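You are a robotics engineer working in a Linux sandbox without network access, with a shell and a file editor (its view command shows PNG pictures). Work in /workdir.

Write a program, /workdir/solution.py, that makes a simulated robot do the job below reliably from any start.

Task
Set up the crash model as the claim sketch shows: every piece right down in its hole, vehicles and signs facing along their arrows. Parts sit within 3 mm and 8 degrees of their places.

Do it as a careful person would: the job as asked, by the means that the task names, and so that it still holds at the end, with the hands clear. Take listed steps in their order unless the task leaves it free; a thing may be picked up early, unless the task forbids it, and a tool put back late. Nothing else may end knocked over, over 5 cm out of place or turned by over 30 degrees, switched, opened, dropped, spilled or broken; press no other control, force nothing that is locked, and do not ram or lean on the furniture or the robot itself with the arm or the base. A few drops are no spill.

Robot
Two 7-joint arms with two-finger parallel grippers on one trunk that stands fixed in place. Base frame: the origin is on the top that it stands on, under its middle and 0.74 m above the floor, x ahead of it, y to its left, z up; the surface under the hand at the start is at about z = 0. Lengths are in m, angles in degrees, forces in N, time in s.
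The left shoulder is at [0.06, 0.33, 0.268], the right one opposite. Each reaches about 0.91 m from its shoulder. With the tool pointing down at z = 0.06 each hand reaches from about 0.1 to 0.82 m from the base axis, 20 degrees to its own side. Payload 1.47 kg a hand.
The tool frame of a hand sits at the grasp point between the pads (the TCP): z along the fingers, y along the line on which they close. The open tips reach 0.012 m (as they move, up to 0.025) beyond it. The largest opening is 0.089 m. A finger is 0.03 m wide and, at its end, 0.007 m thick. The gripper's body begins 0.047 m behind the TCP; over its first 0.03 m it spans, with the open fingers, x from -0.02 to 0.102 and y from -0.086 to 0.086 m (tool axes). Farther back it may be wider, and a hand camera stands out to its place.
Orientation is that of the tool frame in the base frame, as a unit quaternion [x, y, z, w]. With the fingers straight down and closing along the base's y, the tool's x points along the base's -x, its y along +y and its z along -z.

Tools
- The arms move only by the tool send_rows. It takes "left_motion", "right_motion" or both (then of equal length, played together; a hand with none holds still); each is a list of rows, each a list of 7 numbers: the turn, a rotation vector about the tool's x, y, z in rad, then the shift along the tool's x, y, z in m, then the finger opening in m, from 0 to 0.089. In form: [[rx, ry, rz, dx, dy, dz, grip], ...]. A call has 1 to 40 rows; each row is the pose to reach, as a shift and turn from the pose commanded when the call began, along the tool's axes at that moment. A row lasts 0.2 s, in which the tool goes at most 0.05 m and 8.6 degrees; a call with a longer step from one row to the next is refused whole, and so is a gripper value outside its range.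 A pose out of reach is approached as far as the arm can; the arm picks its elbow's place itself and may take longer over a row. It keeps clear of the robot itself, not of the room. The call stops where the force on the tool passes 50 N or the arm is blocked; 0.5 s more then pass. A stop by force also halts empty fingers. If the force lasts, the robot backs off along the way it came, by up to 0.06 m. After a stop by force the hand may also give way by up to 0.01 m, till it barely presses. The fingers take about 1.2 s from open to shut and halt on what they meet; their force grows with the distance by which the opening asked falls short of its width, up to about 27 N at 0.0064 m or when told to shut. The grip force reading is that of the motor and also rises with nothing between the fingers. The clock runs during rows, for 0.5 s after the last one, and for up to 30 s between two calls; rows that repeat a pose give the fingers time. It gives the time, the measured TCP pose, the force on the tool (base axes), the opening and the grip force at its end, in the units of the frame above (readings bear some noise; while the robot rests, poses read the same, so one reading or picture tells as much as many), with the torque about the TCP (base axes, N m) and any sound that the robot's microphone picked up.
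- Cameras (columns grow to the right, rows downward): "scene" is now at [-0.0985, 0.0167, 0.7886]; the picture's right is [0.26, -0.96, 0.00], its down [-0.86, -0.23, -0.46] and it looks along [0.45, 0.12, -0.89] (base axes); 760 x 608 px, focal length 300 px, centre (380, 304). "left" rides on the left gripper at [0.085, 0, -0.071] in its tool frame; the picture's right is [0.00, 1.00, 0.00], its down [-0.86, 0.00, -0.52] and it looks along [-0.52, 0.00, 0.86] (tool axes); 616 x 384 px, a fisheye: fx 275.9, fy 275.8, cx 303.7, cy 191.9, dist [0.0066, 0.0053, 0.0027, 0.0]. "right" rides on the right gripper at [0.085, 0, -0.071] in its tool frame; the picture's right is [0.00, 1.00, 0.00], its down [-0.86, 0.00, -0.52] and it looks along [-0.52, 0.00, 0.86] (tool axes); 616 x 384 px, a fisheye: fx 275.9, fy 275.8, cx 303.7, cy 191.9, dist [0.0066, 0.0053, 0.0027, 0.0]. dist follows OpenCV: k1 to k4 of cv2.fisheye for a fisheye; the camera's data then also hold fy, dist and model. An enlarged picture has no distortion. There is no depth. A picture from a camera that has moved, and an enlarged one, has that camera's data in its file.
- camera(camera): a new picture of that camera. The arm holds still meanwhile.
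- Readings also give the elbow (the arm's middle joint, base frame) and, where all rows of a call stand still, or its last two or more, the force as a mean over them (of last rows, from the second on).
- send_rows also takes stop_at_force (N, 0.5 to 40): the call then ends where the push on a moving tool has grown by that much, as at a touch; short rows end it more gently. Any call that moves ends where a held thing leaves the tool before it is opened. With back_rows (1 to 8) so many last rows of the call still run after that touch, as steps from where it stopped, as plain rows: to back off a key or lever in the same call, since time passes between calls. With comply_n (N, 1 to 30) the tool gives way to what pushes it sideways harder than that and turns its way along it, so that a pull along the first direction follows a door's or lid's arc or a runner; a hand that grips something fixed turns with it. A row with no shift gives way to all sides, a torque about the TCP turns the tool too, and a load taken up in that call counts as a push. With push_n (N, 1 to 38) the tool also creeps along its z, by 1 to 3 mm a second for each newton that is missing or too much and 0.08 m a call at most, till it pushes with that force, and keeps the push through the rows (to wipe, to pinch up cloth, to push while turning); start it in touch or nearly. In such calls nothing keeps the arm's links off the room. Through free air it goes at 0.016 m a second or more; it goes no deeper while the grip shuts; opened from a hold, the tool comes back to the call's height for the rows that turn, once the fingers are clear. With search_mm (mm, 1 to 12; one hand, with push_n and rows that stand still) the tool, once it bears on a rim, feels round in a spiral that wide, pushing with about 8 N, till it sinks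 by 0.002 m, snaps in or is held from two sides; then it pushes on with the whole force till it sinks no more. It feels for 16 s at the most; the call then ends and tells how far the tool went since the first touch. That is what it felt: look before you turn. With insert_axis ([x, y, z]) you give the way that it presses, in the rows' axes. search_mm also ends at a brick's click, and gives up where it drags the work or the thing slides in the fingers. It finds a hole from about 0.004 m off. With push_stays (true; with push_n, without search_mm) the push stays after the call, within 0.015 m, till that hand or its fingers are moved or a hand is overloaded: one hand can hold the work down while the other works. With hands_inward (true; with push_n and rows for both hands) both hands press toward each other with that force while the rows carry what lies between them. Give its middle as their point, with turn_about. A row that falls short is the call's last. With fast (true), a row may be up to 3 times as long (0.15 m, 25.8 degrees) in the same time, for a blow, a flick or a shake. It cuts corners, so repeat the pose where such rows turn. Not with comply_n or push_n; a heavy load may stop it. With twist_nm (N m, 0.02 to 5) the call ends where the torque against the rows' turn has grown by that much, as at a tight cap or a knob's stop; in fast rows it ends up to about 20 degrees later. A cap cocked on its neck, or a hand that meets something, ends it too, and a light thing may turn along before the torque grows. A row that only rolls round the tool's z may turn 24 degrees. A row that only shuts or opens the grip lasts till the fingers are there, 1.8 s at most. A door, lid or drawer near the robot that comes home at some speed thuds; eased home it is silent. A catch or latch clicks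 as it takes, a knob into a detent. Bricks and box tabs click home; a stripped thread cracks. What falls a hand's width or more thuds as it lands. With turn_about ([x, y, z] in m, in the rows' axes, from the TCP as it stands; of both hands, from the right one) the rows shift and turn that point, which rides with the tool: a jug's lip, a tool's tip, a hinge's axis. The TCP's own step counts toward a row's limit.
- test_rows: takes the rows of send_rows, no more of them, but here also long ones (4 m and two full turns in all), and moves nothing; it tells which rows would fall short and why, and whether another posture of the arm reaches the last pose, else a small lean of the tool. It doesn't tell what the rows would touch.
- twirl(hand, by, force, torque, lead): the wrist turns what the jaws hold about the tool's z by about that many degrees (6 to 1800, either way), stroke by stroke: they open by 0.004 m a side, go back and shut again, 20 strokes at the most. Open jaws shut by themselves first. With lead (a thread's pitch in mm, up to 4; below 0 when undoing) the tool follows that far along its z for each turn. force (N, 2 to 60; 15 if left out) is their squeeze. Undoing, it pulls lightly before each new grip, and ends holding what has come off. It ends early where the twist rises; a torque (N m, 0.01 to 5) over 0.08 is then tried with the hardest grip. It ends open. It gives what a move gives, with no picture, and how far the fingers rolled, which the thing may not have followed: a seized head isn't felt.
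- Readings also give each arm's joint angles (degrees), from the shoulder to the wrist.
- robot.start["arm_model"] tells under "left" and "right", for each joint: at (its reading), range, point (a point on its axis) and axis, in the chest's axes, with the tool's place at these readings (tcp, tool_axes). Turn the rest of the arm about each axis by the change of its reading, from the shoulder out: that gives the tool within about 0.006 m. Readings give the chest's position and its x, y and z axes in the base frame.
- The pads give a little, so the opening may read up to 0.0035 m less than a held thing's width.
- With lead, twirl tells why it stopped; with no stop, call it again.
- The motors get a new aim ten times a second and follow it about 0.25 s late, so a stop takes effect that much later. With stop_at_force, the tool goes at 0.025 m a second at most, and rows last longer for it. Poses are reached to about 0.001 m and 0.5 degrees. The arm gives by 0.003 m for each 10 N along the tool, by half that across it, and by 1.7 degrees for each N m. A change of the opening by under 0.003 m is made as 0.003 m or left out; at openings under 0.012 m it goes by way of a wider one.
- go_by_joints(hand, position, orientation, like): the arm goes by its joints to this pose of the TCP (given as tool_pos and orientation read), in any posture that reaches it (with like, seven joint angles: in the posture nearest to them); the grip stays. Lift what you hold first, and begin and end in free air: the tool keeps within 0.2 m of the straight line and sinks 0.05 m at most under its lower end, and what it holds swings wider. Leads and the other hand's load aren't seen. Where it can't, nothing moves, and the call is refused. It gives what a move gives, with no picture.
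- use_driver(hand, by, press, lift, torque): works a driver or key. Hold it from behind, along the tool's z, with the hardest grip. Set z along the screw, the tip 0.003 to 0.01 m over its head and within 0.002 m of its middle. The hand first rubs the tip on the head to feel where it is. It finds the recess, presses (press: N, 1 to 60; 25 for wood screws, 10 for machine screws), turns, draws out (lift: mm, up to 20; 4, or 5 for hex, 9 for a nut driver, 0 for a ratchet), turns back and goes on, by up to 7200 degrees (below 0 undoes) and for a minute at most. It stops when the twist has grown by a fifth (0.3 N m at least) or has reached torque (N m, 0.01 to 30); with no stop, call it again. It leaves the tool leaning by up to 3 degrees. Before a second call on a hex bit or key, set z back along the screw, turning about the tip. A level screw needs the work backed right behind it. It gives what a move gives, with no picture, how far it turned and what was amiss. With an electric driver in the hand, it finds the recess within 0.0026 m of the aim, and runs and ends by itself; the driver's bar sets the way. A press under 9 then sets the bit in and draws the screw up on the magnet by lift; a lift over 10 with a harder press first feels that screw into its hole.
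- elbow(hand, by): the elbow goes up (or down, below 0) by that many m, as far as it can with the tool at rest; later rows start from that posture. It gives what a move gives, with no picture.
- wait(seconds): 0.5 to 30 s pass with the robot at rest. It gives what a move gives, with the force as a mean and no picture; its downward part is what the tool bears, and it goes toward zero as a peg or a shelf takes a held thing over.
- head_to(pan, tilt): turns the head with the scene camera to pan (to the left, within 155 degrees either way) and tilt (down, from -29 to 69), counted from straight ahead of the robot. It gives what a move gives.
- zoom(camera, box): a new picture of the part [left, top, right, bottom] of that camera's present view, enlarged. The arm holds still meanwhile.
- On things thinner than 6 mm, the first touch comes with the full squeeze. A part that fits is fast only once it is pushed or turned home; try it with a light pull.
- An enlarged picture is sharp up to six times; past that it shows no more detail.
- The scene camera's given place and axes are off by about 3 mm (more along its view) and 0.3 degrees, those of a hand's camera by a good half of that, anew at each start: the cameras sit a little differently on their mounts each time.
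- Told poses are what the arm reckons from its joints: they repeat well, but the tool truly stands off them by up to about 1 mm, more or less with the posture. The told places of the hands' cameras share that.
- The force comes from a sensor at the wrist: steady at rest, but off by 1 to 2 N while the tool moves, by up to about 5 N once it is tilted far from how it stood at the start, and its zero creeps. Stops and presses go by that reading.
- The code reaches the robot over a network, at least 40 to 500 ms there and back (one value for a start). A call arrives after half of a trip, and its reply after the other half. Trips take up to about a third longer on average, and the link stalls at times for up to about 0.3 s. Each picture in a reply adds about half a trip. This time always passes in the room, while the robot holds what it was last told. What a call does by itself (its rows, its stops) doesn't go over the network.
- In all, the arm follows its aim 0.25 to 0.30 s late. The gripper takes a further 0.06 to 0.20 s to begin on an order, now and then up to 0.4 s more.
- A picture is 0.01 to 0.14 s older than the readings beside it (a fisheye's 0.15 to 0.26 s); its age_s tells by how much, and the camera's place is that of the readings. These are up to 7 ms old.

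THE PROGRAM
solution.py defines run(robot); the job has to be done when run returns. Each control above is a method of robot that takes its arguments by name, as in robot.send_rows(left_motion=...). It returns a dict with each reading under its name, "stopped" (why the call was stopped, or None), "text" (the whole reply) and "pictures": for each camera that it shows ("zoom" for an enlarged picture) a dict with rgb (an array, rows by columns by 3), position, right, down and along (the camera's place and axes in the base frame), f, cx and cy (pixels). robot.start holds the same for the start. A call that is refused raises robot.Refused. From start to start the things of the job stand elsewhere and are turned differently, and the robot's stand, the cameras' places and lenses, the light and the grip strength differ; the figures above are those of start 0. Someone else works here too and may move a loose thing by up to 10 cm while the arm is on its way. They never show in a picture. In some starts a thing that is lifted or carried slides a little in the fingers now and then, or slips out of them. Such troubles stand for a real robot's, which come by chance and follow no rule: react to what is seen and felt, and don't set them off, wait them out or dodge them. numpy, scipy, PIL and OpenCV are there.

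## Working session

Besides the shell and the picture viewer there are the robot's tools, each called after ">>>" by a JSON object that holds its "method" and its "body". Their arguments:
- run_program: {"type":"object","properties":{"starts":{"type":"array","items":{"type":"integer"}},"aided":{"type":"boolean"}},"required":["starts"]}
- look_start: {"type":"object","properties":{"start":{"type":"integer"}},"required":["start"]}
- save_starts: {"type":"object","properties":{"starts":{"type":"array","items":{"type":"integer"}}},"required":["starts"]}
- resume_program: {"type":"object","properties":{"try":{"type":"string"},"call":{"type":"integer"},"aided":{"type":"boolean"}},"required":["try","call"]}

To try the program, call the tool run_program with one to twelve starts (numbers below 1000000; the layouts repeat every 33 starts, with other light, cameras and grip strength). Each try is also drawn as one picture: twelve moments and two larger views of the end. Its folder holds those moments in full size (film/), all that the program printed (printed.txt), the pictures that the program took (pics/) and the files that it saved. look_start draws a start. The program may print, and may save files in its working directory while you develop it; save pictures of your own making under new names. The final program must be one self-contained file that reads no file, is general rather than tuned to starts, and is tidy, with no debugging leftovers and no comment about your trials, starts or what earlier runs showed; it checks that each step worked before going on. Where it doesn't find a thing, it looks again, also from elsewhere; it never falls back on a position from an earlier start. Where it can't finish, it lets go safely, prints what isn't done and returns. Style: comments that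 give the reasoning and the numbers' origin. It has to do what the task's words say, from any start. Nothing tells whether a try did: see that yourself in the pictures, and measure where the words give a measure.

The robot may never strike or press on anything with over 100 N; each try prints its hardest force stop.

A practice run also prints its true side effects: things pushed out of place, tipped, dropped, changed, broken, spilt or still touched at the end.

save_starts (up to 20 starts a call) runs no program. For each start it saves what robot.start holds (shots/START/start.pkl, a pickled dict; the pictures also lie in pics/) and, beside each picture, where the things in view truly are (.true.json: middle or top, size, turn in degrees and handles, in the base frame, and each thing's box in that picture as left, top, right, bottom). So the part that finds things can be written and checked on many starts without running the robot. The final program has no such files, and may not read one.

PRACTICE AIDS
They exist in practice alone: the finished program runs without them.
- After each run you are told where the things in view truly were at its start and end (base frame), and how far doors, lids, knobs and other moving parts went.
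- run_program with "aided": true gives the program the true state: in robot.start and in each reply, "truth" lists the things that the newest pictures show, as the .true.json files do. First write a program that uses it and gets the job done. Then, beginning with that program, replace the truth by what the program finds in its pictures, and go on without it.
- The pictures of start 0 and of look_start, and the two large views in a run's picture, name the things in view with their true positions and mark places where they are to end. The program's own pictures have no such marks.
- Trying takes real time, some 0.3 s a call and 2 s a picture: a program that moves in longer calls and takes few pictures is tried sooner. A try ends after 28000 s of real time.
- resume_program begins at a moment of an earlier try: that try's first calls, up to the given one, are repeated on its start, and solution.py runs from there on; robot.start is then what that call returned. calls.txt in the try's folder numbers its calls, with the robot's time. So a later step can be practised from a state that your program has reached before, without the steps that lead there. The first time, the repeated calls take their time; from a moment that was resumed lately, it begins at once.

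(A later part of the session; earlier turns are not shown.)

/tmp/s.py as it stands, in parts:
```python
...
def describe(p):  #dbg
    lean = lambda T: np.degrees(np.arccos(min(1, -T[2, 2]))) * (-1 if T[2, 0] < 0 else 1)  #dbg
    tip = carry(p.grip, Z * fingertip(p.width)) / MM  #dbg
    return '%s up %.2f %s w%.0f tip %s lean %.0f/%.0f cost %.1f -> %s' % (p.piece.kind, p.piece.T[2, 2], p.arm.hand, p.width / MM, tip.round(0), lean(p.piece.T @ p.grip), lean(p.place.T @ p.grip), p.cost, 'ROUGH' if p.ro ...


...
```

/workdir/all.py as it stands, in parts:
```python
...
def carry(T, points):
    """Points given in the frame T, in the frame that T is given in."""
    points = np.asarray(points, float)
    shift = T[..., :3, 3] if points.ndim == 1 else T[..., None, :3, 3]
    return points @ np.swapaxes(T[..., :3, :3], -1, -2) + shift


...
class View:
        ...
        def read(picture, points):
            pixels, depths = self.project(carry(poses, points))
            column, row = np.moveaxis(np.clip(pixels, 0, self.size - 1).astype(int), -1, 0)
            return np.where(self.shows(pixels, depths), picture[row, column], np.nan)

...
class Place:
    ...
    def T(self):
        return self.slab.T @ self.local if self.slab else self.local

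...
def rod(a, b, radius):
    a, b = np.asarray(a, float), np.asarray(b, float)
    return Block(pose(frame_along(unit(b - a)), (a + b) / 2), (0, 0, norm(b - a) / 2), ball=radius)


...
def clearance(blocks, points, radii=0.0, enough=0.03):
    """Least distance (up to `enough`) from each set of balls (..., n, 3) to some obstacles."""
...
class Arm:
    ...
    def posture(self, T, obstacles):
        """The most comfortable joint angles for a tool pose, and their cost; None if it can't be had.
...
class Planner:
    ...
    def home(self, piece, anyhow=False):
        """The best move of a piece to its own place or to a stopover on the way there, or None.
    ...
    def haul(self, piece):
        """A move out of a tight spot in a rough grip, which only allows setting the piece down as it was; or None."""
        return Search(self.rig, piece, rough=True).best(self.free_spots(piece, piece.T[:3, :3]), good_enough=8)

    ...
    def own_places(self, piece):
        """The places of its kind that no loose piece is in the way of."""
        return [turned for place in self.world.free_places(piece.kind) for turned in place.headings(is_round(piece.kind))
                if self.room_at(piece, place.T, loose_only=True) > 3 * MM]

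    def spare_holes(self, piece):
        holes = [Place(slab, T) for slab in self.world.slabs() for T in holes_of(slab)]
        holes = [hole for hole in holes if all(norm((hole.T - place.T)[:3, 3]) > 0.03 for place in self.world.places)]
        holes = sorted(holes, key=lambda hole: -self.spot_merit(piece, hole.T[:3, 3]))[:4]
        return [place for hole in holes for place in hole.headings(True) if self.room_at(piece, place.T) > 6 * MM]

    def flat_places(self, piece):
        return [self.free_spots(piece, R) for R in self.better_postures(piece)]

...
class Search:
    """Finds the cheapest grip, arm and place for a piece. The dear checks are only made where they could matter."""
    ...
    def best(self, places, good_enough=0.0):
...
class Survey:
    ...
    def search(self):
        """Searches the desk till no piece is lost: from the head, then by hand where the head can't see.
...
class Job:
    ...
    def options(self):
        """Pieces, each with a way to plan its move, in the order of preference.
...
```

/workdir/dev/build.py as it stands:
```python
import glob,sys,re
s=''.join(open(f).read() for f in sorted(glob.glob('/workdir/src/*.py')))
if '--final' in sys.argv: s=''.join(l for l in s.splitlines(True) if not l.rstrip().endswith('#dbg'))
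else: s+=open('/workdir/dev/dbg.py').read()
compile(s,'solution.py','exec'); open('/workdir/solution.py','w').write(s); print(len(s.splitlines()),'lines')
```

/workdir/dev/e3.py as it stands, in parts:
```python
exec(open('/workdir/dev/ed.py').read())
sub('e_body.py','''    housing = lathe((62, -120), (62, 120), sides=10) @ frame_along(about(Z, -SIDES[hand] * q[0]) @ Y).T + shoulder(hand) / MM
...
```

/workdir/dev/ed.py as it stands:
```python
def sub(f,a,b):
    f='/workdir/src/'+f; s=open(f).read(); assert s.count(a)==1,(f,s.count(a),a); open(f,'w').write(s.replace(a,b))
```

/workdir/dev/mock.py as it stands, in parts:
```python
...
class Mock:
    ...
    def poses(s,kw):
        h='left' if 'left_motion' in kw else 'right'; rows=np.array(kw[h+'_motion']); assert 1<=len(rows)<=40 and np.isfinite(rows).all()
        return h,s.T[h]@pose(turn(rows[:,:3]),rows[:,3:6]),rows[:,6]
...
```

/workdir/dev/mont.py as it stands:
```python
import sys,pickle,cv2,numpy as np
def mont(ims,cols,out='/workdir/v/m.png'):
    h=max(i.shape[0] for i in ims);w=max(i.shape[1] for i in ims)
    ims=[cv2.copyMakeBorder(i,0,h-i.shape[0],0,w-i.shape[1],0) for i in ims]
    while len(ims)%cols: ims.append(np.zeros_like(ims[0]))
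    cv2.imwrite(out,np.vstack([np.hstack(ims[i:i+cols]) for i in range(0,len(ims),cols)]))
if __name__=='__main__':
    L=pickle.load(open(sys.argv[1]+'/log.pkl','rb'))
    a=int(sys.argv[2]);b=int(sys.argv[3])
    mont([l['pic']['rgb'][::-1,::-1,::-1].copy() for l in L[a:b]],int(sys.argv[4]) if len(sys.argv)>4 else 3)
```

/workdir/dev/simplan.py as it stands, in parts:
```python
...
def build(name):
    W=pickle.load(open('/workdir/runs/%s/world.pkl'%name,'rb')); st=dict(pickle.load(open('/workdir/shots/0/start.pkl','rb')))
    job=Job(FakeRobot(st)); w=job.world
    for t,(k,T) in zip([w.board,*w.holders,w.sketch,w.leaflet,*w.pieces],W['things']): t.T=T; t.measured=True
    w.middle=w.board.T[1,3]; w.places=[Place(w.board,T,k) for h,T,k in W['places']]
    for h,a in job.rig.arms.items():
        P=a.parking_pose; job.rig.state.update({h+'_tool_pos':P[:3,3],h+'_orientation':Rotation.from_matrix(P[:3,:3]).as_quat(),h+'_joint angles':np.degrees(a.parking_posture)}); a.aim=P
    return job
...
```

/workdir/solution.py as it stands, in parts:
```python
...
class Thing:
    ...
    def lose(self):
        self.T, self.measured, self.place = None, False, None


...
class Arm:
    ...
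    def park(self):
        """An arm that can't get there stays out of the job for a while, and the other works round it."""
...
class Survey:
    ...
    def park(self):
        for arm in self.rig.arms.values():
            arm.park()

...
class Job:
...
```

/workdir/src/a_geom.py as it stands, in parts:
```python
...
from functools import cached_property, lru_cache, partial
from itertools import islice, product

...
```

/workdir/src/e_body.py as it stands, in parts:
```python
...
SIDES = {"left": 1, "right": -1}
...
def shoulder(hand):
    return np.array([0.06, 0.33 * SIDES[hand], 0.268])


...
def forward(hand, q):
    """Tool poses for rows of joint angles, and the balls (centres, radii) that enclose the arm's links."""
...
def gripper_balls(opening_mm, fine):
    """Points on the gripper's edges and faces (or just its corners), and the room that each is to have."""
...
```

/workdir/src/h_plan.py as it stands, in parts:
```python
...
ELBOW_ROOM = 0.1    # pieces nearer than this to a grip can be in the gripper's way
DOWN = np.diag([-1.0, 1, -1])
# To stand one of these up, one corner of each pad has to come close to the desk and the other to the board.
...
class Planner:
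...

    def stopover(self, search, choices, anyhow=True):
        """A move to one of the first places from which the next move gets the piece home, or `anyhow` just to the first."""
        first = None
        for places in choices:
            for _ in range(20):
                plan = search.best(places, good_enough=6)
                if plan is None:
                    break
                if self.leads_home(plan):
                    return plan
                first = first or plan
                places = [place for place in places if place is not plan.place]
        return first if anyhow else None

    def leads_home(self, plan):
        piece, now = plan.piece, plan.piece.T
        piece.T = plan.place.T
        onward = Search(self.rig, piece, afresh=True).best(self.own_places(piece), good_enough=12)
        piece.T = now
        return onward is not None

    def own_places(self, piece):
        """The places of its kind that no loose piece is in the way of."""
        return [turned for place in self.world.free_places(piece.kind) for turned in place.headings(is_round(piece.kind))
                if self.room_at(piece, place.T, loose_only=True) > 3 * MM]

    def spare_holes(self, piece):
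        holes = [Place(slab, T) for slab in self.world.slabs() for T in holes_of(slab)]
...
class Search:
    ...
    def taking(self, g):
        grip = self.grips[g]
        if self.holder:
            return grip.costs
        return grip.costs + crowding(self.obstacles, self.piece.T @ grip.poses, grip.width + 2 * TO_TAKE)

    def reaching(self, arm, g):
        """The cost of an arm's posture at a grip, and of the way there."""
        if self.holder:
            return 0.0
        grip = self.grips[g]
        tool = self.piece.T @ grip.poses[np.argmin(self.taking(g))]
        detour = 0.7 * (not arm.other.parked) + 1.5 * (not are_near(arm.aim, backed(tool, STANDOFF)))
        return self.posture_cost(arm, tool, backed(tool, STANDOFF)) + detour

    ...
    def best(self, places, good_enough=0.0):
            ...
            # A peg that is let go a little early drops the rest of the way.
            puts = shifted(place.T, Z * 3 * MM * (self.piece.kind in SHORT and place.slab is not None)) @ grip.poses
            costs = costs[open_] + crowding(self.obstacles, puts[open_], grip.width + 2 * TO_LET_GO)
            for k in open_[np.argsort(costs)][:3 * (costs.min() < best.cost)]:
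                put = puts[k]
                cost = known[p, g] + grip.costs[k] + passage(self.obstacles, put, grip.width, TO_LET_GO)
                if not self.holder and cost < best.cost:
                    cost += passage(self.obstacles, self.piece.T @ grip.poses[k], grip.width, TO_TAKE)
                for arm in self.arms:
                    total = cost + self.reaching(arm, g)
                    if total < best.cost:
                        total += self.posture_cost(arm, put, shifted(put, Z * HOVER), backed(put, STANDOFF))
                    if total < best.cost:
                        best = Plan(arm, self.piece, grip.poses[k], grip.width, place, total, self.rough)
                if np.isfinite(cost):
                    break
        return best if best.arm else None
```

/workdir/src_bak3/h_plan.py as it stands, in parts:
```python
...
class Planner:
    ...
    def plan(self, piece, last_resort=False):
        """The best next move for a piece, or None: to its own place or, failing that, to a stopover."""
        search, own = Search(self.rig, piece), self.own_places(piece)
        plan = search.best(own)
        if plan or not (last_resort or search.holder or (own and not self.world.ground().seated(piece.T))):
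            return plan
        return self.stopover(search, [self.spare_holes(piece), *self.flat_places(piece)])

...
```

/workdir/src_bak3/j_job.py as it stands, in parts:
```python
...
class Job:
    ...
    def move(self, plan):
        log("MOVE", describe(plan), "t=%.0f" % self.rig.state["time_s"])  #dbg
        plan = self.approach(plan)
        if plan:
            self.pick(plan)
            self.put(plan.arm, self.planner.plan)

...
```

```bash
cd /workdir; kill 8512; cat > dev/t54.py <<'EOF'
exec(open('/workdir/dev/simplan.py').read().split("if __name__")[0])
import faulthandler; faulthandler.dump_traceback_later(100,exit=True)
job=build('w_30'); w=job.world; p=w.pieces[0]; print(p.T.round(3))
P=job.planner
s=Search(job.rig,p)
t=time.time(); r=s.best(P.own_places(p)); print('own',r and describe(r),time.time()-t,flush=True)
t=time.time(); H=P.spare_holes(p); r=s.best(H,6); print('hole',len(H),r and describe(r),time.time()-t,flush=True)
t=time.time(); H=P.flat_places(p)[0]; r=s.best(H,6); print('flat',len(H),r and describe(r),time.time()-t,flush=True)
t=time.time(); r=P.haul(p); print('haul',r and describe(r),time.time()-t,flush=True)
t=time.time(); r=P.home(p); print('home',r and describe(r),time.time()-t,flush=True)
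EOF
export OMP_NUM_THREADS=1; python dev/t54.py
```

```text
[[ 0.105 -0.995  0.     0.142]
 [ 0.995  0.105  0.     0.276]
 [ 0.     0.     1.     0.009]
 [ 0.     0.     0.     1.   ]]
own None 0.22908306121826172
hole 16 None 0.34181690216064453
flat 48 car up 1.00 right w28 tip [-17.   0.   5.] lean -40/-40 cost 12.1 -> flat [0. 0. 1.] 4.70139479637146
haul car up 1.00 right w39 tip [-18.  -1.   3.] lean -30/-30 cost 9.8 -> ROUGH 9.605275392532349
home car up 1.00 right w28 tip [-17.   0.   5.] lean -40/-40 cost 12.1 -> flat [0. 0. 1.] 4.744778871536255
```

```bash
cd /workdir; cat > dev/t55.py <<'EOF'
exec(open('/workdir/dev/simplan.py').read().split("if __name__")[0])
import faulthandler; faulthandler.dump_traceback_later(200,exit=True)
job=build('w_'+sys.argv[1]); w=job.world
while True:
    t=time.time()
    for piece,choose in job.options():
        p=choose(piece)
        if p: break
        print('  no',piece.kind,round(time.time()-t),flush=True)
    else: break
    print(describe(p),(piece.centre*1000).round(),round(time.time()-t),flush=True)
    piece.T=p.place.T; piece.moves+=1; piece.place=p.place.drawn if p.place.kind else None
EOF
export OMP_NUM_THREADS=1; python dev/t55.py 30 2>&1 | cut -c1-150 | head -60
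```

```text
car up 1.00 right w28 tip [-17.   0.   5.] lean -40/-40 cost 12.1 -> flat [0. 0. 1.] [142. 276.  16.] 8
car up 1.00 left w26 tip [0. 0. 7.] lean 0/0 cost 2.5 -> OWN [ 280. -101.   36.] 0
pickup up 1.00 left w74 tip [ 0. -6.  8.] lean -30/-30 cost 8.7 -> OWN [ 124. -233.   18.] 4
van up -0.10 right w27 tip [-8. 13. 16.] lean 40/-50 cost 13.8 -> flat [1. 0. 0.] [ 455. -423.   14.] 5
van up 0.00 left w24 tip [-10.   0.  27.] lean -40/50 cost 4.9 -> OWN [420. 119.  56.] 0
bus up -0.08 left w31 tip [ 15. -13.  18.] lean -40/-40 cost 6.4 -> flat [ 0.  -1.  -0.1] [165. 436.  14.] 19
bus up -0.08 right w43 tip [ 7.  5. 12.] lean -5/-5 cost 4.9 -> flat [ 0.  -1.  -0.1] [140. 139.  14.] 19
bus up -0.08 right w43 tip [ 7.  5. 12.] lean -5/-5 cost 3.9 -> flat [ 0.  -1.  -0.1] [140. 139.  14.] 19
  no bus 18
marker up 1.00 left w14 tip [ 7. -4. 31.] lean -10/-10 cost 3.1 -> OWN [ 315. -300.   40.] 37
  no bus 18
hydrant up 1.00 left w15 tip [ 8. -7. 11.] lean -15/-15 cost 3.9 -> OWN [489. 402.  18.] 38
  no bus 18
barrel up 1.00 left w15 tip [ -7. -11.   7.] lean -10/-10 cost 3.9 -> OWN [480. 316.  16.] 41
Timeout (0:03:20)!
Thread 0x00007f36c04ae780 (most recent call first):
  File "/workdir/all.py", line 1007 in clearance
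  File "/workdir/all.py", line 1739 in crowding
  File "/workdir/all.py", line 1745 in passage
  File "/workdir/all.py", line 1939 in best
  File "/workdir/all.py", line 1794 in stopover
  File "/workdir/all.py", line 1770 in home
  File "/workdir/dev/t55.py", line 7 in <module>
```

```bash
cd /workdir; cat > dev/e4.py <<'EOF'
exec(open('/workdir/dev/ed.py').read())
s=open('/workdir/src/h_plan.py').read()
a=s.index('    def stopover('); b=s.index('    def own_places(')
s=s[:a]+'''    def stopover(self, search, choices, anyhow=True):
        """A move to one of the first places from which the next move gets the piece home.

        Failing that, and if it is to be moved `anyhow`, it goes where it can at least be got into a better posture.
        """
        first = []
        for places in choices:
            plans = []
            while len(plans) < 20 and (plan := search.best(places, good_enough=6)):
                if self.leads_to(plan, lambda piece: [self.own_places(piece)]):
                    return plan
                plans.append(plan)
                places = [place for place in places if place is not plan.place]
            first = first or plans
        if not (anyhow and first):
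            return None
        return next((plan for plan in first if self.leads_to(plan, lambda piece: self.flat_places(piece)[:-1])), first[0])

    def leads_to(self, plan, choices_for):
        """Whether there would be a further move after this one, to any of the places that are then chosen for the piece."""
        piece, now = plan.piece, plan.piece.T
        piece.T = plan.place.T
        onward = any(Search(self.rig, piece, afresh=True).best(places, good_enough=12) for places in choices_for(piece))
        piece.T = now
        return onward

'''+s[b:]
open('/workdir/src/h_plan.py','w').write(s)
EOF
python dev/e4.py; python dev/build.py; export OMP_NUM_THREADS=1; python dev/t55.py 30 2>&1 | cut -c1-150 | head -60
```

```text
2661 lines
car up 1.00 right w28 tip [-17.   0.   5.] lean -40/-40 cost 12.1 -> flat [0. 0. 1.] [142. 276.  16.] 9
car up 1.00 left w26 tip [0. 0. 7.] lean 0/0 cost 2.5 -> OWN [ 280. -101.   36.] 0
pickup up 1.00 left w74 tip [ 0. -6.  8.] lean -30/-30 cost 8.7 -> OWN [ 124. -233.   18.] 4
van up -0.10 right w27 tip [-8. 13. 16.] lean 40/-50 cost 13.8 -> flat [1. 0. 0.] [ 455. -423.   14.] 5
van up 0.00 left w24 tip [-10.   0.  27.] lean -40/50 cost 4.9 -> OWN [420. 119.  56.] 0
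bus up -0.08 left w43 tip [11. -1. 12.] lean -30/-30 cost 6.8 -> flat [ 0.  -1.  -0.1] [165. 436.  14.] 20
bus up -0.08 left w43 tip [-10.  -4.  12.] lean 50/-40 cost 7.5 -> flat [1. 0. 0.] [180. 519.  14.] 2
bus up 0.00 left w24 tip [-11.   0.  31.] lean -40/50 cost 5.1 -> OWN [140. 139.  44.] 0
marker up 1.00 left w14 tip [10. -6. 36.] lean -20/-20 cost 3.1 -> OWN [ 315. -300.   40.] 1
hydrant up 1.00 left w15 tip [ 8. -7. 11.] lean -15/-15 cost 3.9 -> OWN [489. 402.  18.] 3
barrel up 1.00 left w15 tip [ -7. -11.   7.] lean -10/-10 cost 3.9 -> OWN [480. 316.  16.] 2
barrel up 1.00 right w15 tip [-8.  3.  8.] lean -10/-10 cost 3.2 -> OWN [ 370. -463.   16.] 1
stop sign up 1.00 right w5 tip [ 0.  3. 37.] lean -10/-10 cost 2.3 -> OWN [ 375. -243.   46.] 5
stop sign up 1.00 left w5 tip [ 0. -3. 37.] lean -10/-10 cost 2.3 -> OWN [375. 277.  46.] 0
speed sign up 1.00 left w5 tip [ 0.  3. 37.] lean -10/-10 cost 2.6 -> OWN [375. 387.  46.] 5
school sign up 1.00 right w5 tip [ 0.  2. 40.] lean -10/-10 cost 2.7 -> OWN [ 335. -412.   39.] 5
tree up 1.00 right w32 tip [-2.  1. 28.] lean -10/-10 cost 3.6 -> OWN [ 483. -287.   34.] 1
tree up 1.00 left w32 tip [ 2. -2. 25.] lean -20/-20 cost 3.5 -> OWN [356. 494.  34.] 1
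lamp up 1.00 right w13 tip [ -0. -10.  50.] lean -20/-20 cost 3.3 -> OWN [ 435. -298.   50.] 1
```

```bash
cd /workdir; export OMP_NUM_THREADS=1; ls runs | grep "^w_" | tr '\n' ' '; (timeout 560 python dev/simplan.py 32 2 5 6 7 10 11 13 14 15 16 17 > v/sp1.txt 2>&1 &  timeout 560 python dev/simplan.py 18 19 20 21 22 27 29 31 1 24 28 > v/sp2.txt 2>&1; wait); cat v/sp1.txt v/sp2.txt | cut -c1-500
```

```text
w_0 w_1 w_10 w_11 w_12 w_13 w_14 w_15 w_16 w_17 w_18 w_19 w_2 w_20 w_21 w_22 w_23 w_24 w_25 w_26 w_27 w_28 w_29 w_3 w_30 w_31 w_32 w_4 w_5 w_6 w_7 w_8 w_9 w_32 16 moves ok 50s
w_2 16 moves ok 12s
w_5 16 moves ok 24s
w_6 17 moves ok 34s [no pickup]
w_7 16 moves ok 12s
w_10 16 moves ok 13s
w_11 16 moves ok 17s
w_13 16 moves ok 12s (173) car up 0.00 left w26 tip [ 1.  0. 21.] lean -30/60 cost 13.2 -> OWN; (470) pickup up -0.12 left w74 tip [ 0. -3. 17.] lean -37/60 cost 15.4 -> OWN;
w_14 15 moves ok 13s
w_15 16 moves ok 15s (193) pickup up -0.12 right w74 tip [ 0.  1. 15.] lean -37/60 cost 12.0 -> OWN; (107) barrel up 1.00 right w15 tip [ -2. -10.  11.] lean -30/-30 cost 4.7 -> OWN;
w_16 15 moves ok 15s
w_17 15 moves ok 16s
w_18 16 moves ok 56s
w_19 17 moves ok 18s (110) bus up 0.96 left w26 tip [ 4.  0. 24.] lean 63/63 cost 11.4 -> flat [0.3 0.  1. ];
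w_20 17 moves ok 38s (107) barrel up 1.00 right w15 tip [ 9.  4. 11.] lean -30/-30 cost 4.7 -> OWN;
w_21 16 moves ok 12s (109) barrel up 1.00 right w15 tip [-11.   4.  12.] lean -30/-30 cost 4.5 -> OWN;
w_22 15 moves ok 13s
w_27 19 moves ok 33s (176) car up -0.15 left w68 tip [ 0.  2. 14.] lean 49/-50 cost 14.6 -> hole; (215) hydrant up -0.06 right w15 tip [-4.  0.  7.] lean 53/-40 cost 14.1 -> OWN;
w_29 16 moves ok 48s
w_31 17 moves ok 15s (110) barrel up 1.00 right w15 tip [ 9.  6. 12.] lean -35/-35 cost 6.7 -> OWN;
w_1 15 moves ok 13s
w_24 19 moves ok 35s (382) pickup up -0.12 right w74 tip [ 0.  1. 15.] lean -37/60 cost 13.5 -> OWN; (103) barrel up 1.00 left w15 tip [ -3. -10.  12.] lean -35/-35 cost 5.2 -> OWN;
w_28 18 moves ok 31s (103) car up 1.00 left w68 tip [ 0.  4. 12.] lean 50/50 cost 13.4 -> OWN; [no barrel]
```

```bash
cd /workdir; grep -n "MOVE\|no plan\|SETBACK" runs/020_start25/log.txt | cut -c1-150; grep -n "SETBACK" runs/020_start26/log.txt; 
```

```text
162:[94] MOVE car up 1.00 right w24 tip [-2.  0. 17.] lean 10/10 cost 3.2 -> OWN t=166
193:[99] MOVE pickup up 1.00 right w26 tip [0. 0. 8.] lean -0/0 cost 2.4 -> OWN t=209
223:[104] MOVE van up 1.00 left w24 tip [ 2.  0. 21.] lean 10/10 cost 4.0 -> OWN t=250
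257:[111] MOVE bus up 0.96 right w24 tip [-10.   0.  30.] lean 24/40 cost 4.7 -> OWN t=300
290:[114] MOVE marker up 1.00 right w14 tip [  6. -11.  33.] lean -20/-20 cost 3.1 -> OWN t=350
321:[118] MOVE hydrant up 1.00 left w15 tip [2. 2. 7.] lean -15/-15 cost 4.8 -> OWN t=384
356:[122] MOVE barrel up 1.00 left w15 tip [-9. -6. 12.] lean -30/-30 cost 4.0 -> OWN t=436
386:[125] MOVE barrel up 1.00 left w15 tip [ -3. -11.  12.] lean -30/-30 cost 4.1 -> OWN t=474
417:[132] MOVE stop sign up 1.00 left w5 tip [ 0. -3. 37.] lean -10/-10 cost 2.5 -> OWN t=510
448:[133] MOVE stop sign up 1.00 left w5 tip [ 0. -3. 37.] lean -10/-10 cost 2.3 -> OWN t=549
478:[137] MOVE speed sign up 1.00 left w5 tip [ 0.  3. 37.] lean -10/-10 cost 2.5 -> OWN t=585
510:[141] MOVE school sign up 1.00 right w5 tip [ 0. -0. 40.] lean 0/0 cost 4.7 -> OWN t=620
542:[143] no plan for tree
543:[144] MOVE tree up 1.00 left w32 tip [ 2. -7. 26.] lean -9/-10 cost 4.2 -> OWN t=662
585:[145] no plan for tree
586:[146] MOVE lamp up 1.00 left w13 tip [ 9. -3. 50.] lean -20/-20 cost 3.4 -> OWN t=720
616:[148] no plan for tree
617:[151] MOVE tree up 0.25 left w39 tip [-3. -1. 40.] lean -40/-40 cost 10.2 -> ROUGH t=760
646:[154] MOVE tree up 0.24 right w32 tip [-4.  2. 30.] lean 38/-40 cost 9.2 -> OWN t=805
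296:[103] SETBACK Setback('the marker slipped out') 
436:[121] SETBACK Setback("the barrel didn't come between the pads") 
441:[122] SETBACK Setback('the barrel is not where it was') 
```

```bash
cd /workdir; sed -n 420,470p runs/020_start26/log.txt | cut -c1-220
```

```text
[118] MOVE barrel up 1.00 right w15 tip [-7.  9. 15.] lean -35/-35 cost 5.8 -> OWN t=520
[118]   posture off [ 69. -12. -51.  -1. -17.   3.  16.] links 100 mm
[118]   test of 28 + 2 right hand would fall short: row ..30 (row 29: the arm would meet the robot's body; short by 0.009 m and 0.0 degrees; no clear posture reaches the last pose from here)
[118]   test of 25 + 2 right hand would fall short: row ..27 (row 26: the arm would meet the robot's body; short by 0.009 m and 0.0 degrees; no clear posture reaches the last pose from here)
[118]   test of 26 + 2 right hand would fall short: row ..28 (row 27: the arm would meet the robot's body; short by 0.009 m and 0.0 degrees; no clear posture reaches the last pose from here)
[118]   no way
[120]   replan barrel up 1.00 right w15 tip [ 1.  5. 13.] lean -35/-35 cost 6.2 -> OWN
[120]   posture off [-26.   2.  28.   2. -14.  -8.   8.] links 100 mm
[120]   bearings right [-1.94 -2.46 -1.52] 0.3 deg
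[120]   picture 85 right t=538
[120]   examined barrel as barrel 0.90 [150.6 278.5  16. ] moved 1.6 up 1.00 gap -0.1 plain
[120]     rival 0.00
[120]     trued 0.90 -> 0.88 [-0.15  0.4  -0.43]
[120]       truth: err [ 0.3  1.  -0.5] yaw 3 tilt 0/0 z 0.016
[121]   replan barrel up 1.00 right w15 tip [-1. -8.  8.] lean -30/-30 cost 6.1 -> OWN
[121]   gripped True gap 0.0 of 15.0 off [-0.03  0.77 -0.53]
[121] SETBACK Setback("the barrel didn't come between the pads") 
[122] MOVE barrel up 1.00 right w15 tip [-1. -8.  8.] lean -30/-30 cost 6.2 -> OWN t=549
[122]   posture off [-12.   1.  12.   1.  -8.  -2.   6.] links 87 mm
[122]   picture 86 right t=553
[122]   examined barrel as barrel 0.43 [183.3 306.8  10.9] moved 43.3 up 0.51 gap -0.3 plain
[122] SETBACK Setback('the barrel is not where it was') 
[122]   posture off [ 24.  -2. -20.   0.  -4.   0.   4.] links 100 mm
[122]   bearings right [-1.8  1.4  1. ] 0.2 deg
[122]   picture 87 scene t=563
[122]   still there? board 0.88 [ 0.82 -1.23 -0.1 ]
[122]   still there? holder 0.81 [-3.99  5.3  -0.1 ]
[122]   still there? holder 0.92 [ 4.96 -5.13  0.17]
[122]   still there? sketch 0.77 [ 2.74 -0.46  0.37]
[122]   still there? leaflet 0.59 [2.4  1.9  0.22]
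[122]   picture 88 scene t=563
[122]   picture 89 scene t=563
[123]   picture 90 scene t=563
[123]   picture 91 scene t=563
[123]   picture 92 scene t=563
[123]   picture 93 scene t=563
[123]   picture 94 scene t=563
[123]   picture 95 scene t=563
[123]   picture 96 scene t=563
[123]   picture 97 scene t=563
[123]   picture 98 scene t=563
[123]   picture 99 scene t=563
[123]   found barrel scene 0.90 [188. 323.   9.] up -0.06
[124]   posture off [ 42. -10. -42.  -1. -26.   6.  25.] links 65 mm
[124]   bearings left [ 0.19 -1.16  0.46] 0.3 deg
[124]   picture 100 left t=573
[124]     refit board share 0.66 [-0.54 -0.27 -0.12] [-0.71 -0.12  0.13]
[124]     refit holder share 0.31 [ 1.18 -2.26  0.14] [-0.33  0.08  0.16]
[124]   examined barrel as barrel 0.90 [185.8 322.9   8.9] moved 2.7 up -0.09 gap 0.1 plain
[124]     rival 0.00
[126] MOVE barrel up -0.09 right w32 tip [-8. -9.  7.] lean -30/-30 cost 7.9 -> flat [-0.9  0.4 -0.1] t=573
```

```bash
cd /workdir; export OMP_NUM_THREADS=1; (python dev/mock.py w_30 0 1 > v/mk1.txt 2>&1 & python dev/mock.py w_4 0.1 2 > v/mk2.txt 2>&1; wait); tail -4 v/mk1.txt v/mk2.txt; grep -h "SETBACK\|FAULT\|STUCK\|rise\|END" runs/mock_w_30_1/log.txt runs/mock_w_4_2/log.txt | cut -c1-200; grep -n "picture" runs/020_start30/log.txt | sed -n 30,48p
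```

```text
[130] SETBACK Setback('there is no grip on the bus') 
[136] SETBACK Setback('there is no grip on the bus') 
[142] SETBACK Setback('there is no grip on the bus') 
[148] SETBACK Setback('there is no grip on the bus') 
[154] SETBACK Setback('there is no grip on the bus') 
[160] SETBACK Setback('there is no grip on the bus') 
[166] SETBACK Setback('there is no grip on the bus') 
[173] SETBACK Setback('there is no grip on the bus') 
[179] SETBACK Setback('there is no grip on the bus') 
[185] SETBACK Setback('there is no grip on the bus') 
[191] SETBACK Setback('there is no grip on the bus') 
[219] SETBACK Setback('the speed sign has to be seen from another side') 
[273] END ['bus'] 634.1999999999985
[48] FAULT moved stop sign
[163] FAULT drop lamp
[163] SETBACK Setback('the lamp slipped out') 
[169] FAULT moved holder
[182] END [] 622.6999999999983
139:[74]   picture 30 right t=147
145:[74]   picture 31 right t=158
149:[75]   picture 32 right t=158
155:[78]   picture 33 right t=165
171:[83]   picture 34 left t=193
178:[84]   picture 35 left t=204
184:[84]   picture 36 left t=215
189:[84]   picture 37 left t=221
199:[85]   picture 38 left t=232
209:[85]   picture 39 left t=243tail: option used in invalid context -- 4
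```

```bash
cd /workdir; cat v/mk1.txt v/mk2.txt; grep -n -m1 -B3 -A30 "MOVE bus" runs/mock_w_30_1/log.txt | cut -c1-200; grep -n "MOVE bus" runs/mock_w_30_1/log.txt | cut -c1-200
```

```text
Not in place: bus
truly placed 14 robot s 634 real s 281
peak MB 426.096
The model is set up.
truly placed 15 robot s 623 real s 189
peak MB 577.504
269-[91]     refit holder share 0.93 [0.02 0.02 0.08] [-0.07 -0.05  0.  ]
270-[91]   sits? van right share 0.98 [-0.01  0.02  0.05] [-0.03  0.19 -0.  ]
271-[91]       truth: err [-0. -0.  0.] yaw 0 tilt 0/0 z 0.0305
272:[111] MOVE bus up -0.08 left w43 tip [11. -1. 12.] lean -30/-30 cost 7.5 -> flat [ 0.  -1.  -0.1] t=228
273-[111]   posture off [ 61.  -9. -47.  -1. -13.   2.  12.] links 100 mm
274-[111]   posture off [ 31.  -2. -32.  -0.  -9.   2.   9.] links 79 mm
275-[111]   picture 57 left t=236
276-[111]     refit holder share 1.00 [ 0.01 -0.08  0.02] [-0.17 -0.03  0.09]
277-[112]   examined bus as bus 0.98 [165.  436.   13.8] moved 0.0 up -0.08 gap 0.1 plain
278-[112]     rival 0.21
279-[112]       truth: err [0.  0.  0.1] yaw 0 tilt 95/94 z 0.013725321114212327
280-[122]   replan bus up -0.08 left w43 tip [11. -1. 12.] lean -30/-30 cost 5.3 -> flat [ 0.  -1.  -0.1]
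281-[122]   gripped True gap 43.0 of 43.0 off [-0.07  0.15  0.02]
282-[122]   picture 58 left t=241
283-[122]   in hand: share 0.97 moved [-0.05 -0.05 -0.04] [-0.01  0.06 -0.  ]
284-[122]       truth: err [0.  0.1 0. ] yaw 0 tilt 95/94 z 0.0587437164717654
285-[123]   put bus up -0.08 left w43 tip [11. -1. 13.] lean -30/-30 cost 1.6 -> flat [ 0.  -1.  -0.1]
286-[123]   posture off [ 17.   1. -20.  -0.   8.   2.  -6.] links 74 mm
287-[123]   picture 59 left t=246
288-[123]   in hand: share 0.92 moved [ 0.01 -0.01  0.11] [-0.09 -0.06  0.02]
289-[123]       truth: err [ 0.1 -0.   0.1] yaw -0 tilt 95/94 z 0.09878827869807275
290-[124]   picture 60 left t=254
291-[124]     refit board share 1.00 [-0.04 -0.02 -0.05] [-0.03 -0.03 -0.  ]
292-[124]   examined bus as bus 0.98 [ 139.9 -141.1   13.8] moved 3.1 up -0.08 gap 0.1 plain
293-[124]     rival 0.21
294-[124]       truth: err [ 0.1 -0.   0.1] yaw 0 tilt 95/94 z 0.013725321114212314
295-[125] MOVE bus up -0.08 left w34 tip [15.  3. 17.] lean 30/-60 cost 23.1 -> flat [1. 0. 0.] t=254
296-[125]   no way
297-[125]   replan bus up -0.08 left w34 tip [15.  3. 17.] lean 30/-60 cost 23.1 -> flat [1. 0. 0.]
298-[125]   no way
299-[126]   replan bus up -0.08 left w34 tip [15.  3. 17.] lean 30/-60 cost 23.1 -> flat [1. 0. 0.]
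300-[126]   no way
301-[126]   posture off [ 39.  -3. -33.  -0.  -7.   1.   6.] links 100 mm
302-[127]   replan bus up -0.08 left w34 tip [15.  3. 17.] lean 30/-60 cost 23.1 -> flat [1. 0. 0.]
272:[111] MOVE bus up -0.08 left w43 tip [11. -1. 12.] lean -30/-30 cost 7.5 -> flat [ 0.  -1.  -0.1] t=228
295:[125] MOVE bus up -0.08 left w34 tip [15.  3. 17.] lean 30/-60 cost 23.1 -> flat [1. 0. 0.] t=254
314:[131] MOVE bus up -0.08 left w34 tip [15.  3. 17.] lean 30/-60 cost 23.3 -> flat [1. 0. 0.] t=260
332:[137] MOVE bus up -0.08 left w34 tip [15.  3. 17.] lean 30/-60 cost 24.1 -> flat [1. 0. 0.] t=260
350:[143] MOVE bus up -0.08 left w34 tip [15.  3. 17.] lean 30/-60 cost 23.3 -> flat [1. 0. 0.] t=260
368:[149] MOVE bus up -0.08 left w34 tip [15.  3. 17.] lean 30/-60 cost 23.9 -> flat [1. 0. 0.] t=260
386:[155] MOVE bus up -0.08 left w34 tip [15.  3. 17.] lean 30/-60 cost 24.5 -> flat [1. 0. 0.] t=260
404:[161] MOVE bus up -0.08 left w34 tip [15.  3. 17.] lean 30/-60 cost 23.2 -> flat [1. 0. 0.] t=260
422:[167] MOVE bus up -0.08 left w34 tip [15.  3. 17.] lean 30/-60 cost 24.3 -> flat [1. 0. 0.] t=260
440:[174] MOVE bus up -0.08 left w34 tip [15.  3. 17.] lean 30/-60 cost 24.1 -> flat [1. 0. 0.] t=260
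458:[180] MOVE bus up -0.08 left w34 tip [15.  3. 17.] lean 30/-60 cost 23.2 -> flat [1. 0. 0.] t=260
476:[186] MOVE bus up -0.08 left w34 tip [15.  3. 17.] lean 30/-60 cost 24.6 -> flat [1. 0. 0.] t=260
```

```bash
cd /workdir; cat > dev/e5.py <<'EOF'
exec(open('/workdir/dev/ed.py').read())
s=open('/workdir/src/h_plan.py').read()
a=s.index('    def stopover('); b=s.index('    def own_places(')
s=s[:a]+'''    def stopover(self, search, choices, anyhow=True):
        """A move to one of the first places from which the next move gets the piece home.

        Failing that, and if it is to be moved `anyhow`, it goes where it can at least be got into a better posture.
        """
        offers, again = zip(*(tee(search.moves_to(places)) for places in choices))
        plan = self.best_lead(chain(*offers), lambda piece: [self.own_places(piece)])
        if plan or not anyhow:
            return plan
        plans = next(filter(None, map(list, again)), None)
        return plans and (self.best_lead(plans, lambda piece: self.flat_places(piece)[:-1]) or plans[0])

    def best_lead(self, plans, goals):
        """The first move after which one to the piece's `goals` is easy, else the one that makes it least hard; or None."""
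        best, least = None, np.inf
        for plan in plans:
            piece, now = plan.piece, plan.piece.T
            piece.T = plan.place.T
            onward = [Search(self.rig, piece, afresh=True).best(places, good_enough=EASY) for places in goals(piece)]
            piece.T = now
            cost = min((move.cost for move in onward if move), default=np.inf)
            if cost < least:
                best, least = plan, cost
            if least <= EASY:
                break
        return best

'''+s[b:]
open('/workdir/src/h_plan.py','w').write(s)
sub('h_plan.py','''DOWN = np.diag''','''EASY = 13           # the cost of a move: about 3 from straight above, 10 to stand a piece up, 20 at the arm's limits
DOWN = np.diag''')
sub('a_geom.py','import islice, product','import chain, islice, product, tee')
sub('h_plan.py','''    def reaching(self, arm, g):
        """The cost of an arm's posture at a grip, and of the way there."""
        if self.holder:
            return 0.0
        grip = self.grips[g]
        tool = self.piece.T @ grip.poses[np.argmin(self.taking(g))]
''','''    def reaching(self, arm, g, k=None):
        """The cost of an arm's posture at a grip's k-th pose (or at its best one), and of the way there."""
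        if self.holder:
            return 0.0
        tool = self.piece.T @ self.grips[g].poses[np.argmin(self.taking(g)) if k is None else k]
''')
sub('h_plan.py','''                for arm in self.arms:
                    total = cost + self.reaching(arm, g)
''','''                for arm in self.arms * (cost < best.cost):
                    total = cost + self.reaching(arm, g, k)
''')
sub('h_plan.py','''        return best if best.arm else None
''','''        return best if best.arm else None

    def moves_to(self, places):
        """Up to 20 good moves, each to another of these places."""
        for _ in range(20):
            plan = self.best(places, good_enough=6)
            if plan is None:
                return
            yield plan
            places = [place for place in places if place is not plan.place]
''')
sub('h_plan.py','for arm in self.arms * (cost < best.cost):','for arm in self.arms if cost < best.cost else ():')
EOF
python dev/e5.py; python dev/build.py; export OMP_NUM_THREADS=1; (python dev/mock.py w_30 0 1 > v/mk1.txt 2>&1 & python dev/mock.py w_24 0.1 2 > v/mk2.txt 2>&1; wait); cat v/mk1.txt v/mk2.txt; grep -h "SETBACK\|FAULT\|STUCK\|rise\|END\|MOVE bus\|no way" runs/mock_w_30_1/log.txt runs/mock_w_24_2/log.txt | cut -c1-200
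```

```text
2671 lines
The model is set up.
truly placed 15 robot s 636 real s 197
peak MB 425.452
The model is set up.
truly placed 15 robot s 642 real s 207
peak MB 477.56
[113] MOVE bus up -0.08 left w43 tip [11. -1. 12.] lean -30/-30 cost 7.5 -> flat [ 0.  -1.  -0.1] t=228
[130] MOVE bus up -0.08 left w43 tip [-11.  -3.  12.] lean -40/50 cost 6.9 -> flat [1. 0. 0.] t=256
[134] MOVE bus up 0.01 left w24 tip [-11.   0.  31.] lean -39/50 cost 5.1 -> OWN t=288
[137]   rise [0. 0. 1.]
[137]   rise [0. 0. 1.]
[189] END [] 636.0999999999985
[65] FAULT drop car
[65] SETBACK Setback('the car slipped out') 
[94]   no way
[122] MOVE bus up -0.08 left w31 tip [ 2.  5. 18.] lean 11/11 cost 5.8 -> flat [ 0.   1.  -0.1] t=261
[135] MOVE bus up -0.08 left w31 tip [-20.  12.  18.] lean 50/-40 cost 8.0 -> flat [1. 0. 0.] t=290
[137] MOVE bus up 0.01 left w24 tip [-8.  0. 28.] lean -49/40 cost 4.8 -> OWN t=317
[145] FAULT moved school sign
[175] SETBACK Setback('the school sign has to be seen from another side') 
[196] END [] 641.8999999999986
```

```bash
cd /workdir; python - <<'EOF'
import pickle,numpy as np
d=pickle.load(open('runs/020_start30/v039.pkl','rb'))
things=[(k,None if T is None else np.round(T,5).tolist(),m) for k,T,m in d['things']]
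s=open('solution.py').read()+f'''
def run(robot):
    robot.start.setdefault("pictures",{{}})
    job=Job(robot); w=job.world; w.middle={float(d['middle'])}
    for t,(k,T,m) in zip([w.board,*w.holders,w.sketch,w.leaflet,*w.pieces],{things!r}):
        t.T=None if T is None else np.array(T); t.measured=m
    w.pieces[0].lose()
    a=job.rig.arms['left']; a.grip=a.gap
    print('start',np.degrees(a.joints).round(),a.tool[:3,3])
    a.park()
    print('end',np.degrees(a.joints).round(),a.tool[:3,3],a.stuck,job.rig.state['time_s'])
    print(open('log.txt').read())
'''
open('solution.py','w').write(s)
EOF
ls runs/020_start30 | grep -v "^v" | head
```

```text
calls.txt
film
film.png
log.txt
pics
printed.txt
solution.py
```

>>> {"method": "resume_program", "body": {"try": "020_start30", "call": 149}}

```text
start 30: the program ran to its end; ended at 286 s after 11 calls; force stops 3, the hardest at 50 N; side effects: none; picture: runs/022_start30/film.png
truly, at the start (base frame, m): model pickup middle [0.124, -0.233, 0.018], turned -54.0 degrees; model car middle [0.142, 0.276, 0.016], turned 84.0 degrees; model bus middle [0.165, 0.436, 0.014], turned -152.0 degrees; model van middle [0.455, -0.423, 0.014], turned -13.0 degrees; model barrel middle [0.48, 0.316, 0.016], turned 92.0 degrees; model barrel middle [0.37, -0.463, 0.016], turned 2.0 degrees; model hydrant middle [0.489, 0.402, 0.018], turned 10.0 degrees; impact marker middle [0.315, -0.3, 0.04], turned -90.0 degrees; stop sign middle [0.375, -0.243, 0.046], turned -90.0 degrees; stop sign middle [0.375, 0.277, 0.046], turned -90.0 degrees; speed limit sign middle [0.375, 0.387, 0.046], turned -90.0 degrees; school sign middle [0.335, -0.412, 0.039], turned -144.0 degrees; model street lamp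 middle [0.435, -0.298, 0.05], turned -90.0 degrees; model tree middle [0.483, -0.287, 0.035], turned 87.0 degrees; model tree middle [0.356, 0.494, 0.035], turned -108.0 degrees; claim sketch middle [0.623, -0.227, 0.133], turned -89.0 degrees
truly, at the end (base frame, m): model pickup middle [0.124, -0.233, 0.018], turned -54.0 degrees; model car middle [0.389, 0.131, 0.034], turned -94.0 degrees; model bus middle [0.165, 0.436, 0.014], turned -152.0 degrees; model van middle [0.455, -0.423, 0.014], turned -13.0 degrees; model barrel middle [0.48, 0.316, 0.016], turned 92.0 degrees; model barrel middle [0.37, -0.463, 0.016], turned 2.0 degrees; model hydrant middle [0.489, 0.402, 0.018], turned 10.0 degrees; impact marker middle [0.315, -0.3, 0.04], turned -90.0 degrees; stop sign middle [0.375, -0.243, 0.046], turned -90.0 degrees; stop sign middle [0.375, 0.277, 0.046], turned -90.0 degrees; speed limit sign middle [0.375, 0.387, 0.046], turned -90.0 degrees; school sign middle [0.335, -0.412, 0.039], turned -144.0 degrees; model street lamp middle [0.435, -0.298, 0.05], turned -90.0 degrees; model tree middle [0.483, -0.287, 0.035], turned 87.0 degrees; model tree middle [0.356, 0.494, 0.035], turned -108.0 degrees; lollipop middle [0.501, -0.81, 0.167], turned 0.0 degrees
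start [   6.   66.   73.  168. -113.  150.  169.] [0.28 0.13 0.12]
end [-15.  -9. -15.  88.  -3. 101.   5.] [0.4  0.55 0.46] False 286.3
[1]   test of 40 + 0 left hand would fall short: row ..4 (row 1: the arm would meet the robot's body; short by 0.042 m and 0.0 degrees; another posture of the arm reaches the last pose)
[1]   test of 40 + 0 left hand would fall short: row ..8 (row 1: the arm would meet the robot's body; short by 0.037 m and 0.0 degrees; another posture of the arm reaches the last pose)
[1]   test of 40 + 0 left hand would fall short: row ..7 (row 1: the arm would meet the robot's body; short by 0.036 m and 0.0 degrees; another posture of the arm reaches the last pose)
[1]   test of 4 + 0 left hand would fall short: row ..4 (row 1: the arm would meet the robot's body; short by 0.018 m and 0.0 degrees; another posture of the arm reaches the last pose)
[1]   rise [ 0.52 -0.48  0.71]
[1]   rise [0. 0. 1.]
[1]   unwound [ 68. -33.   4. 160. 110. -64. -54.] [ 71. -33.   1. 160. 109. -65. -54.]
[1]   posture off [11. -1. -9. -0. -2.  0.  2.] links 100 mm
```

```bash
cd /workdir; python dev/build.py; cat > dev/t56.py <<'EOF'
exec(open('/workdir/dev/lib.py').read())
def own(hand,q):
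    T,b=forward(hand,np.radians(q)); up=[rod(shoulder(hand),b[3],0.0)]
    return [round(float(clearance(up,b[k][None],enough=1)),3) for k in range(8,15)], round(float(clearance(up,carry(T,gripper_balls(89,False)[0]),enough=1)),3), round(float(clearance([rod(b[4],b[9],0)],carry(T,gripper_balls(89,False)[0]),enough=1)),3), round(float(clearance([rod(b[4],b[8],0)],b[12:],enough=1)),3)
for q in ([6,66,73,168,-113,150,169],[14,45,51,163,-121,123,174],[27,1,31,165,-113,55,165],[68,-33,4,160,110,-64,-54],[-10,-32,-2,143,-5,69,-99]): print(q,own('left',q))
import glob
Q=[]
for f in glob.glob('runs/020_start*/v*.pkl'):
    if 'start30' in f: continue
    st=pickle.load(open(f,'rb'))['state']
    for h in SIDES: Q.append((h,tuple(np.round(st[h+'_joint angles']))))
Q=list(set(Q)); A=np.array([q for h,q in Q]); print(len(Q),np.percentile(A[:,3],[50,90,99,100]),np.percentile(A[:,5],[0,1,50,90,99,100]))
D=np.array([min(own(h,q)[0]) for h,q in Q]); print(np.percentile(D,[0,1,5,50])); 
for k in np.argsort(D)[:6]: print(Q[k],own(*Q[k]))
EOF
export OMP_NUM_THREADS=1; python dev/t56.py | sed 's/np.float64//g'
```

```text
2671 lines
[6, 66, 73, 168, -113, 150, 169] ([0.162, 0.181, 0.201, 0.25, 0.246, 0.246, 0.248], 0.17, 0.049, 0.127)
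[14, 45, 51, 163, -121, 123, 174] ([0.179, 0.201, 0.225, 0.273, 0.279, 0.288, 0.3], 0.24, 0.107, 0.162)
[27, 1, 31, 165, -113, 55, 165] ([0.172, 0.193, 0.216, 0.225, 0.24, 0.259, 0.281], 0.266, 0.151, 0.175)
[68, -33, 4, 160, 110, -64, -54] ([0.188, 0.213, 0.239, 0.196, 0.199, 0.205, 0.216], 0.187, 0.12, 0.059)
[-10, -32, -2, 143, -5, 69, -99] ([0.229, 0.265, 0.304, 0.383, 0.37, 0.357, 0.344], 0.233, 0.145, 0.178)
786 [132.5 157.  169.  178. ] [-94.   -69.15  62.   101.   105.   117.  ]
[0.126 0.159 0.186 0.244]
('right', ((52.0), (-83.0), (-117.0), (178.0), (-65.0), (56.0), (-73.0))) ([0.126, 0.137, 0.149, 0.203, 0.198, 0.2, 0.207], 0.177, 0.151, 0.175)
('right', ((49.0), (-46.0), (-88.0), (177.0), (-4.0), (44.0), (-120.0))) ([0.13, 0.141, 0.155, 0.233, 0.223, 0.218, 0.218], 0.174, 0.154, 0.17)
('left', ((20.0), (-59.0), (15.0), (172.0), (5.0), (78.0), (-35.0))) ([0.148, 0.164, 0.18, 0.245, 0.222, 0.201, 0.185], 0.117, 0.14, 0.179)
('left', ((-67.0), (-53.0), (-62.0), (172.0), (3.0), (59.0), (-109.0))) ([0.148, 0.164, 0.18, 0.256, 0.238, 0.225, 0.217], 0.145, 0.149, 0.176)
('left', ((-37.0), (-56.0), (2.0), (171.0), (7.0), (78.0), (21.0))) ([0.152, 0.168, 0.186, 0.25, 0.226, 0.206, 0.189], 0.119, 0.14, 0.179)
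('left', ((-40.0), (-92.0), (-104.0), (170.0), (-56.0), (73.0), (-70.0))) ([0.155, 0.173, 0.191, 0.245, 0.233, 0.225, 0.223], 0.174, 0.143, 0.179)
```

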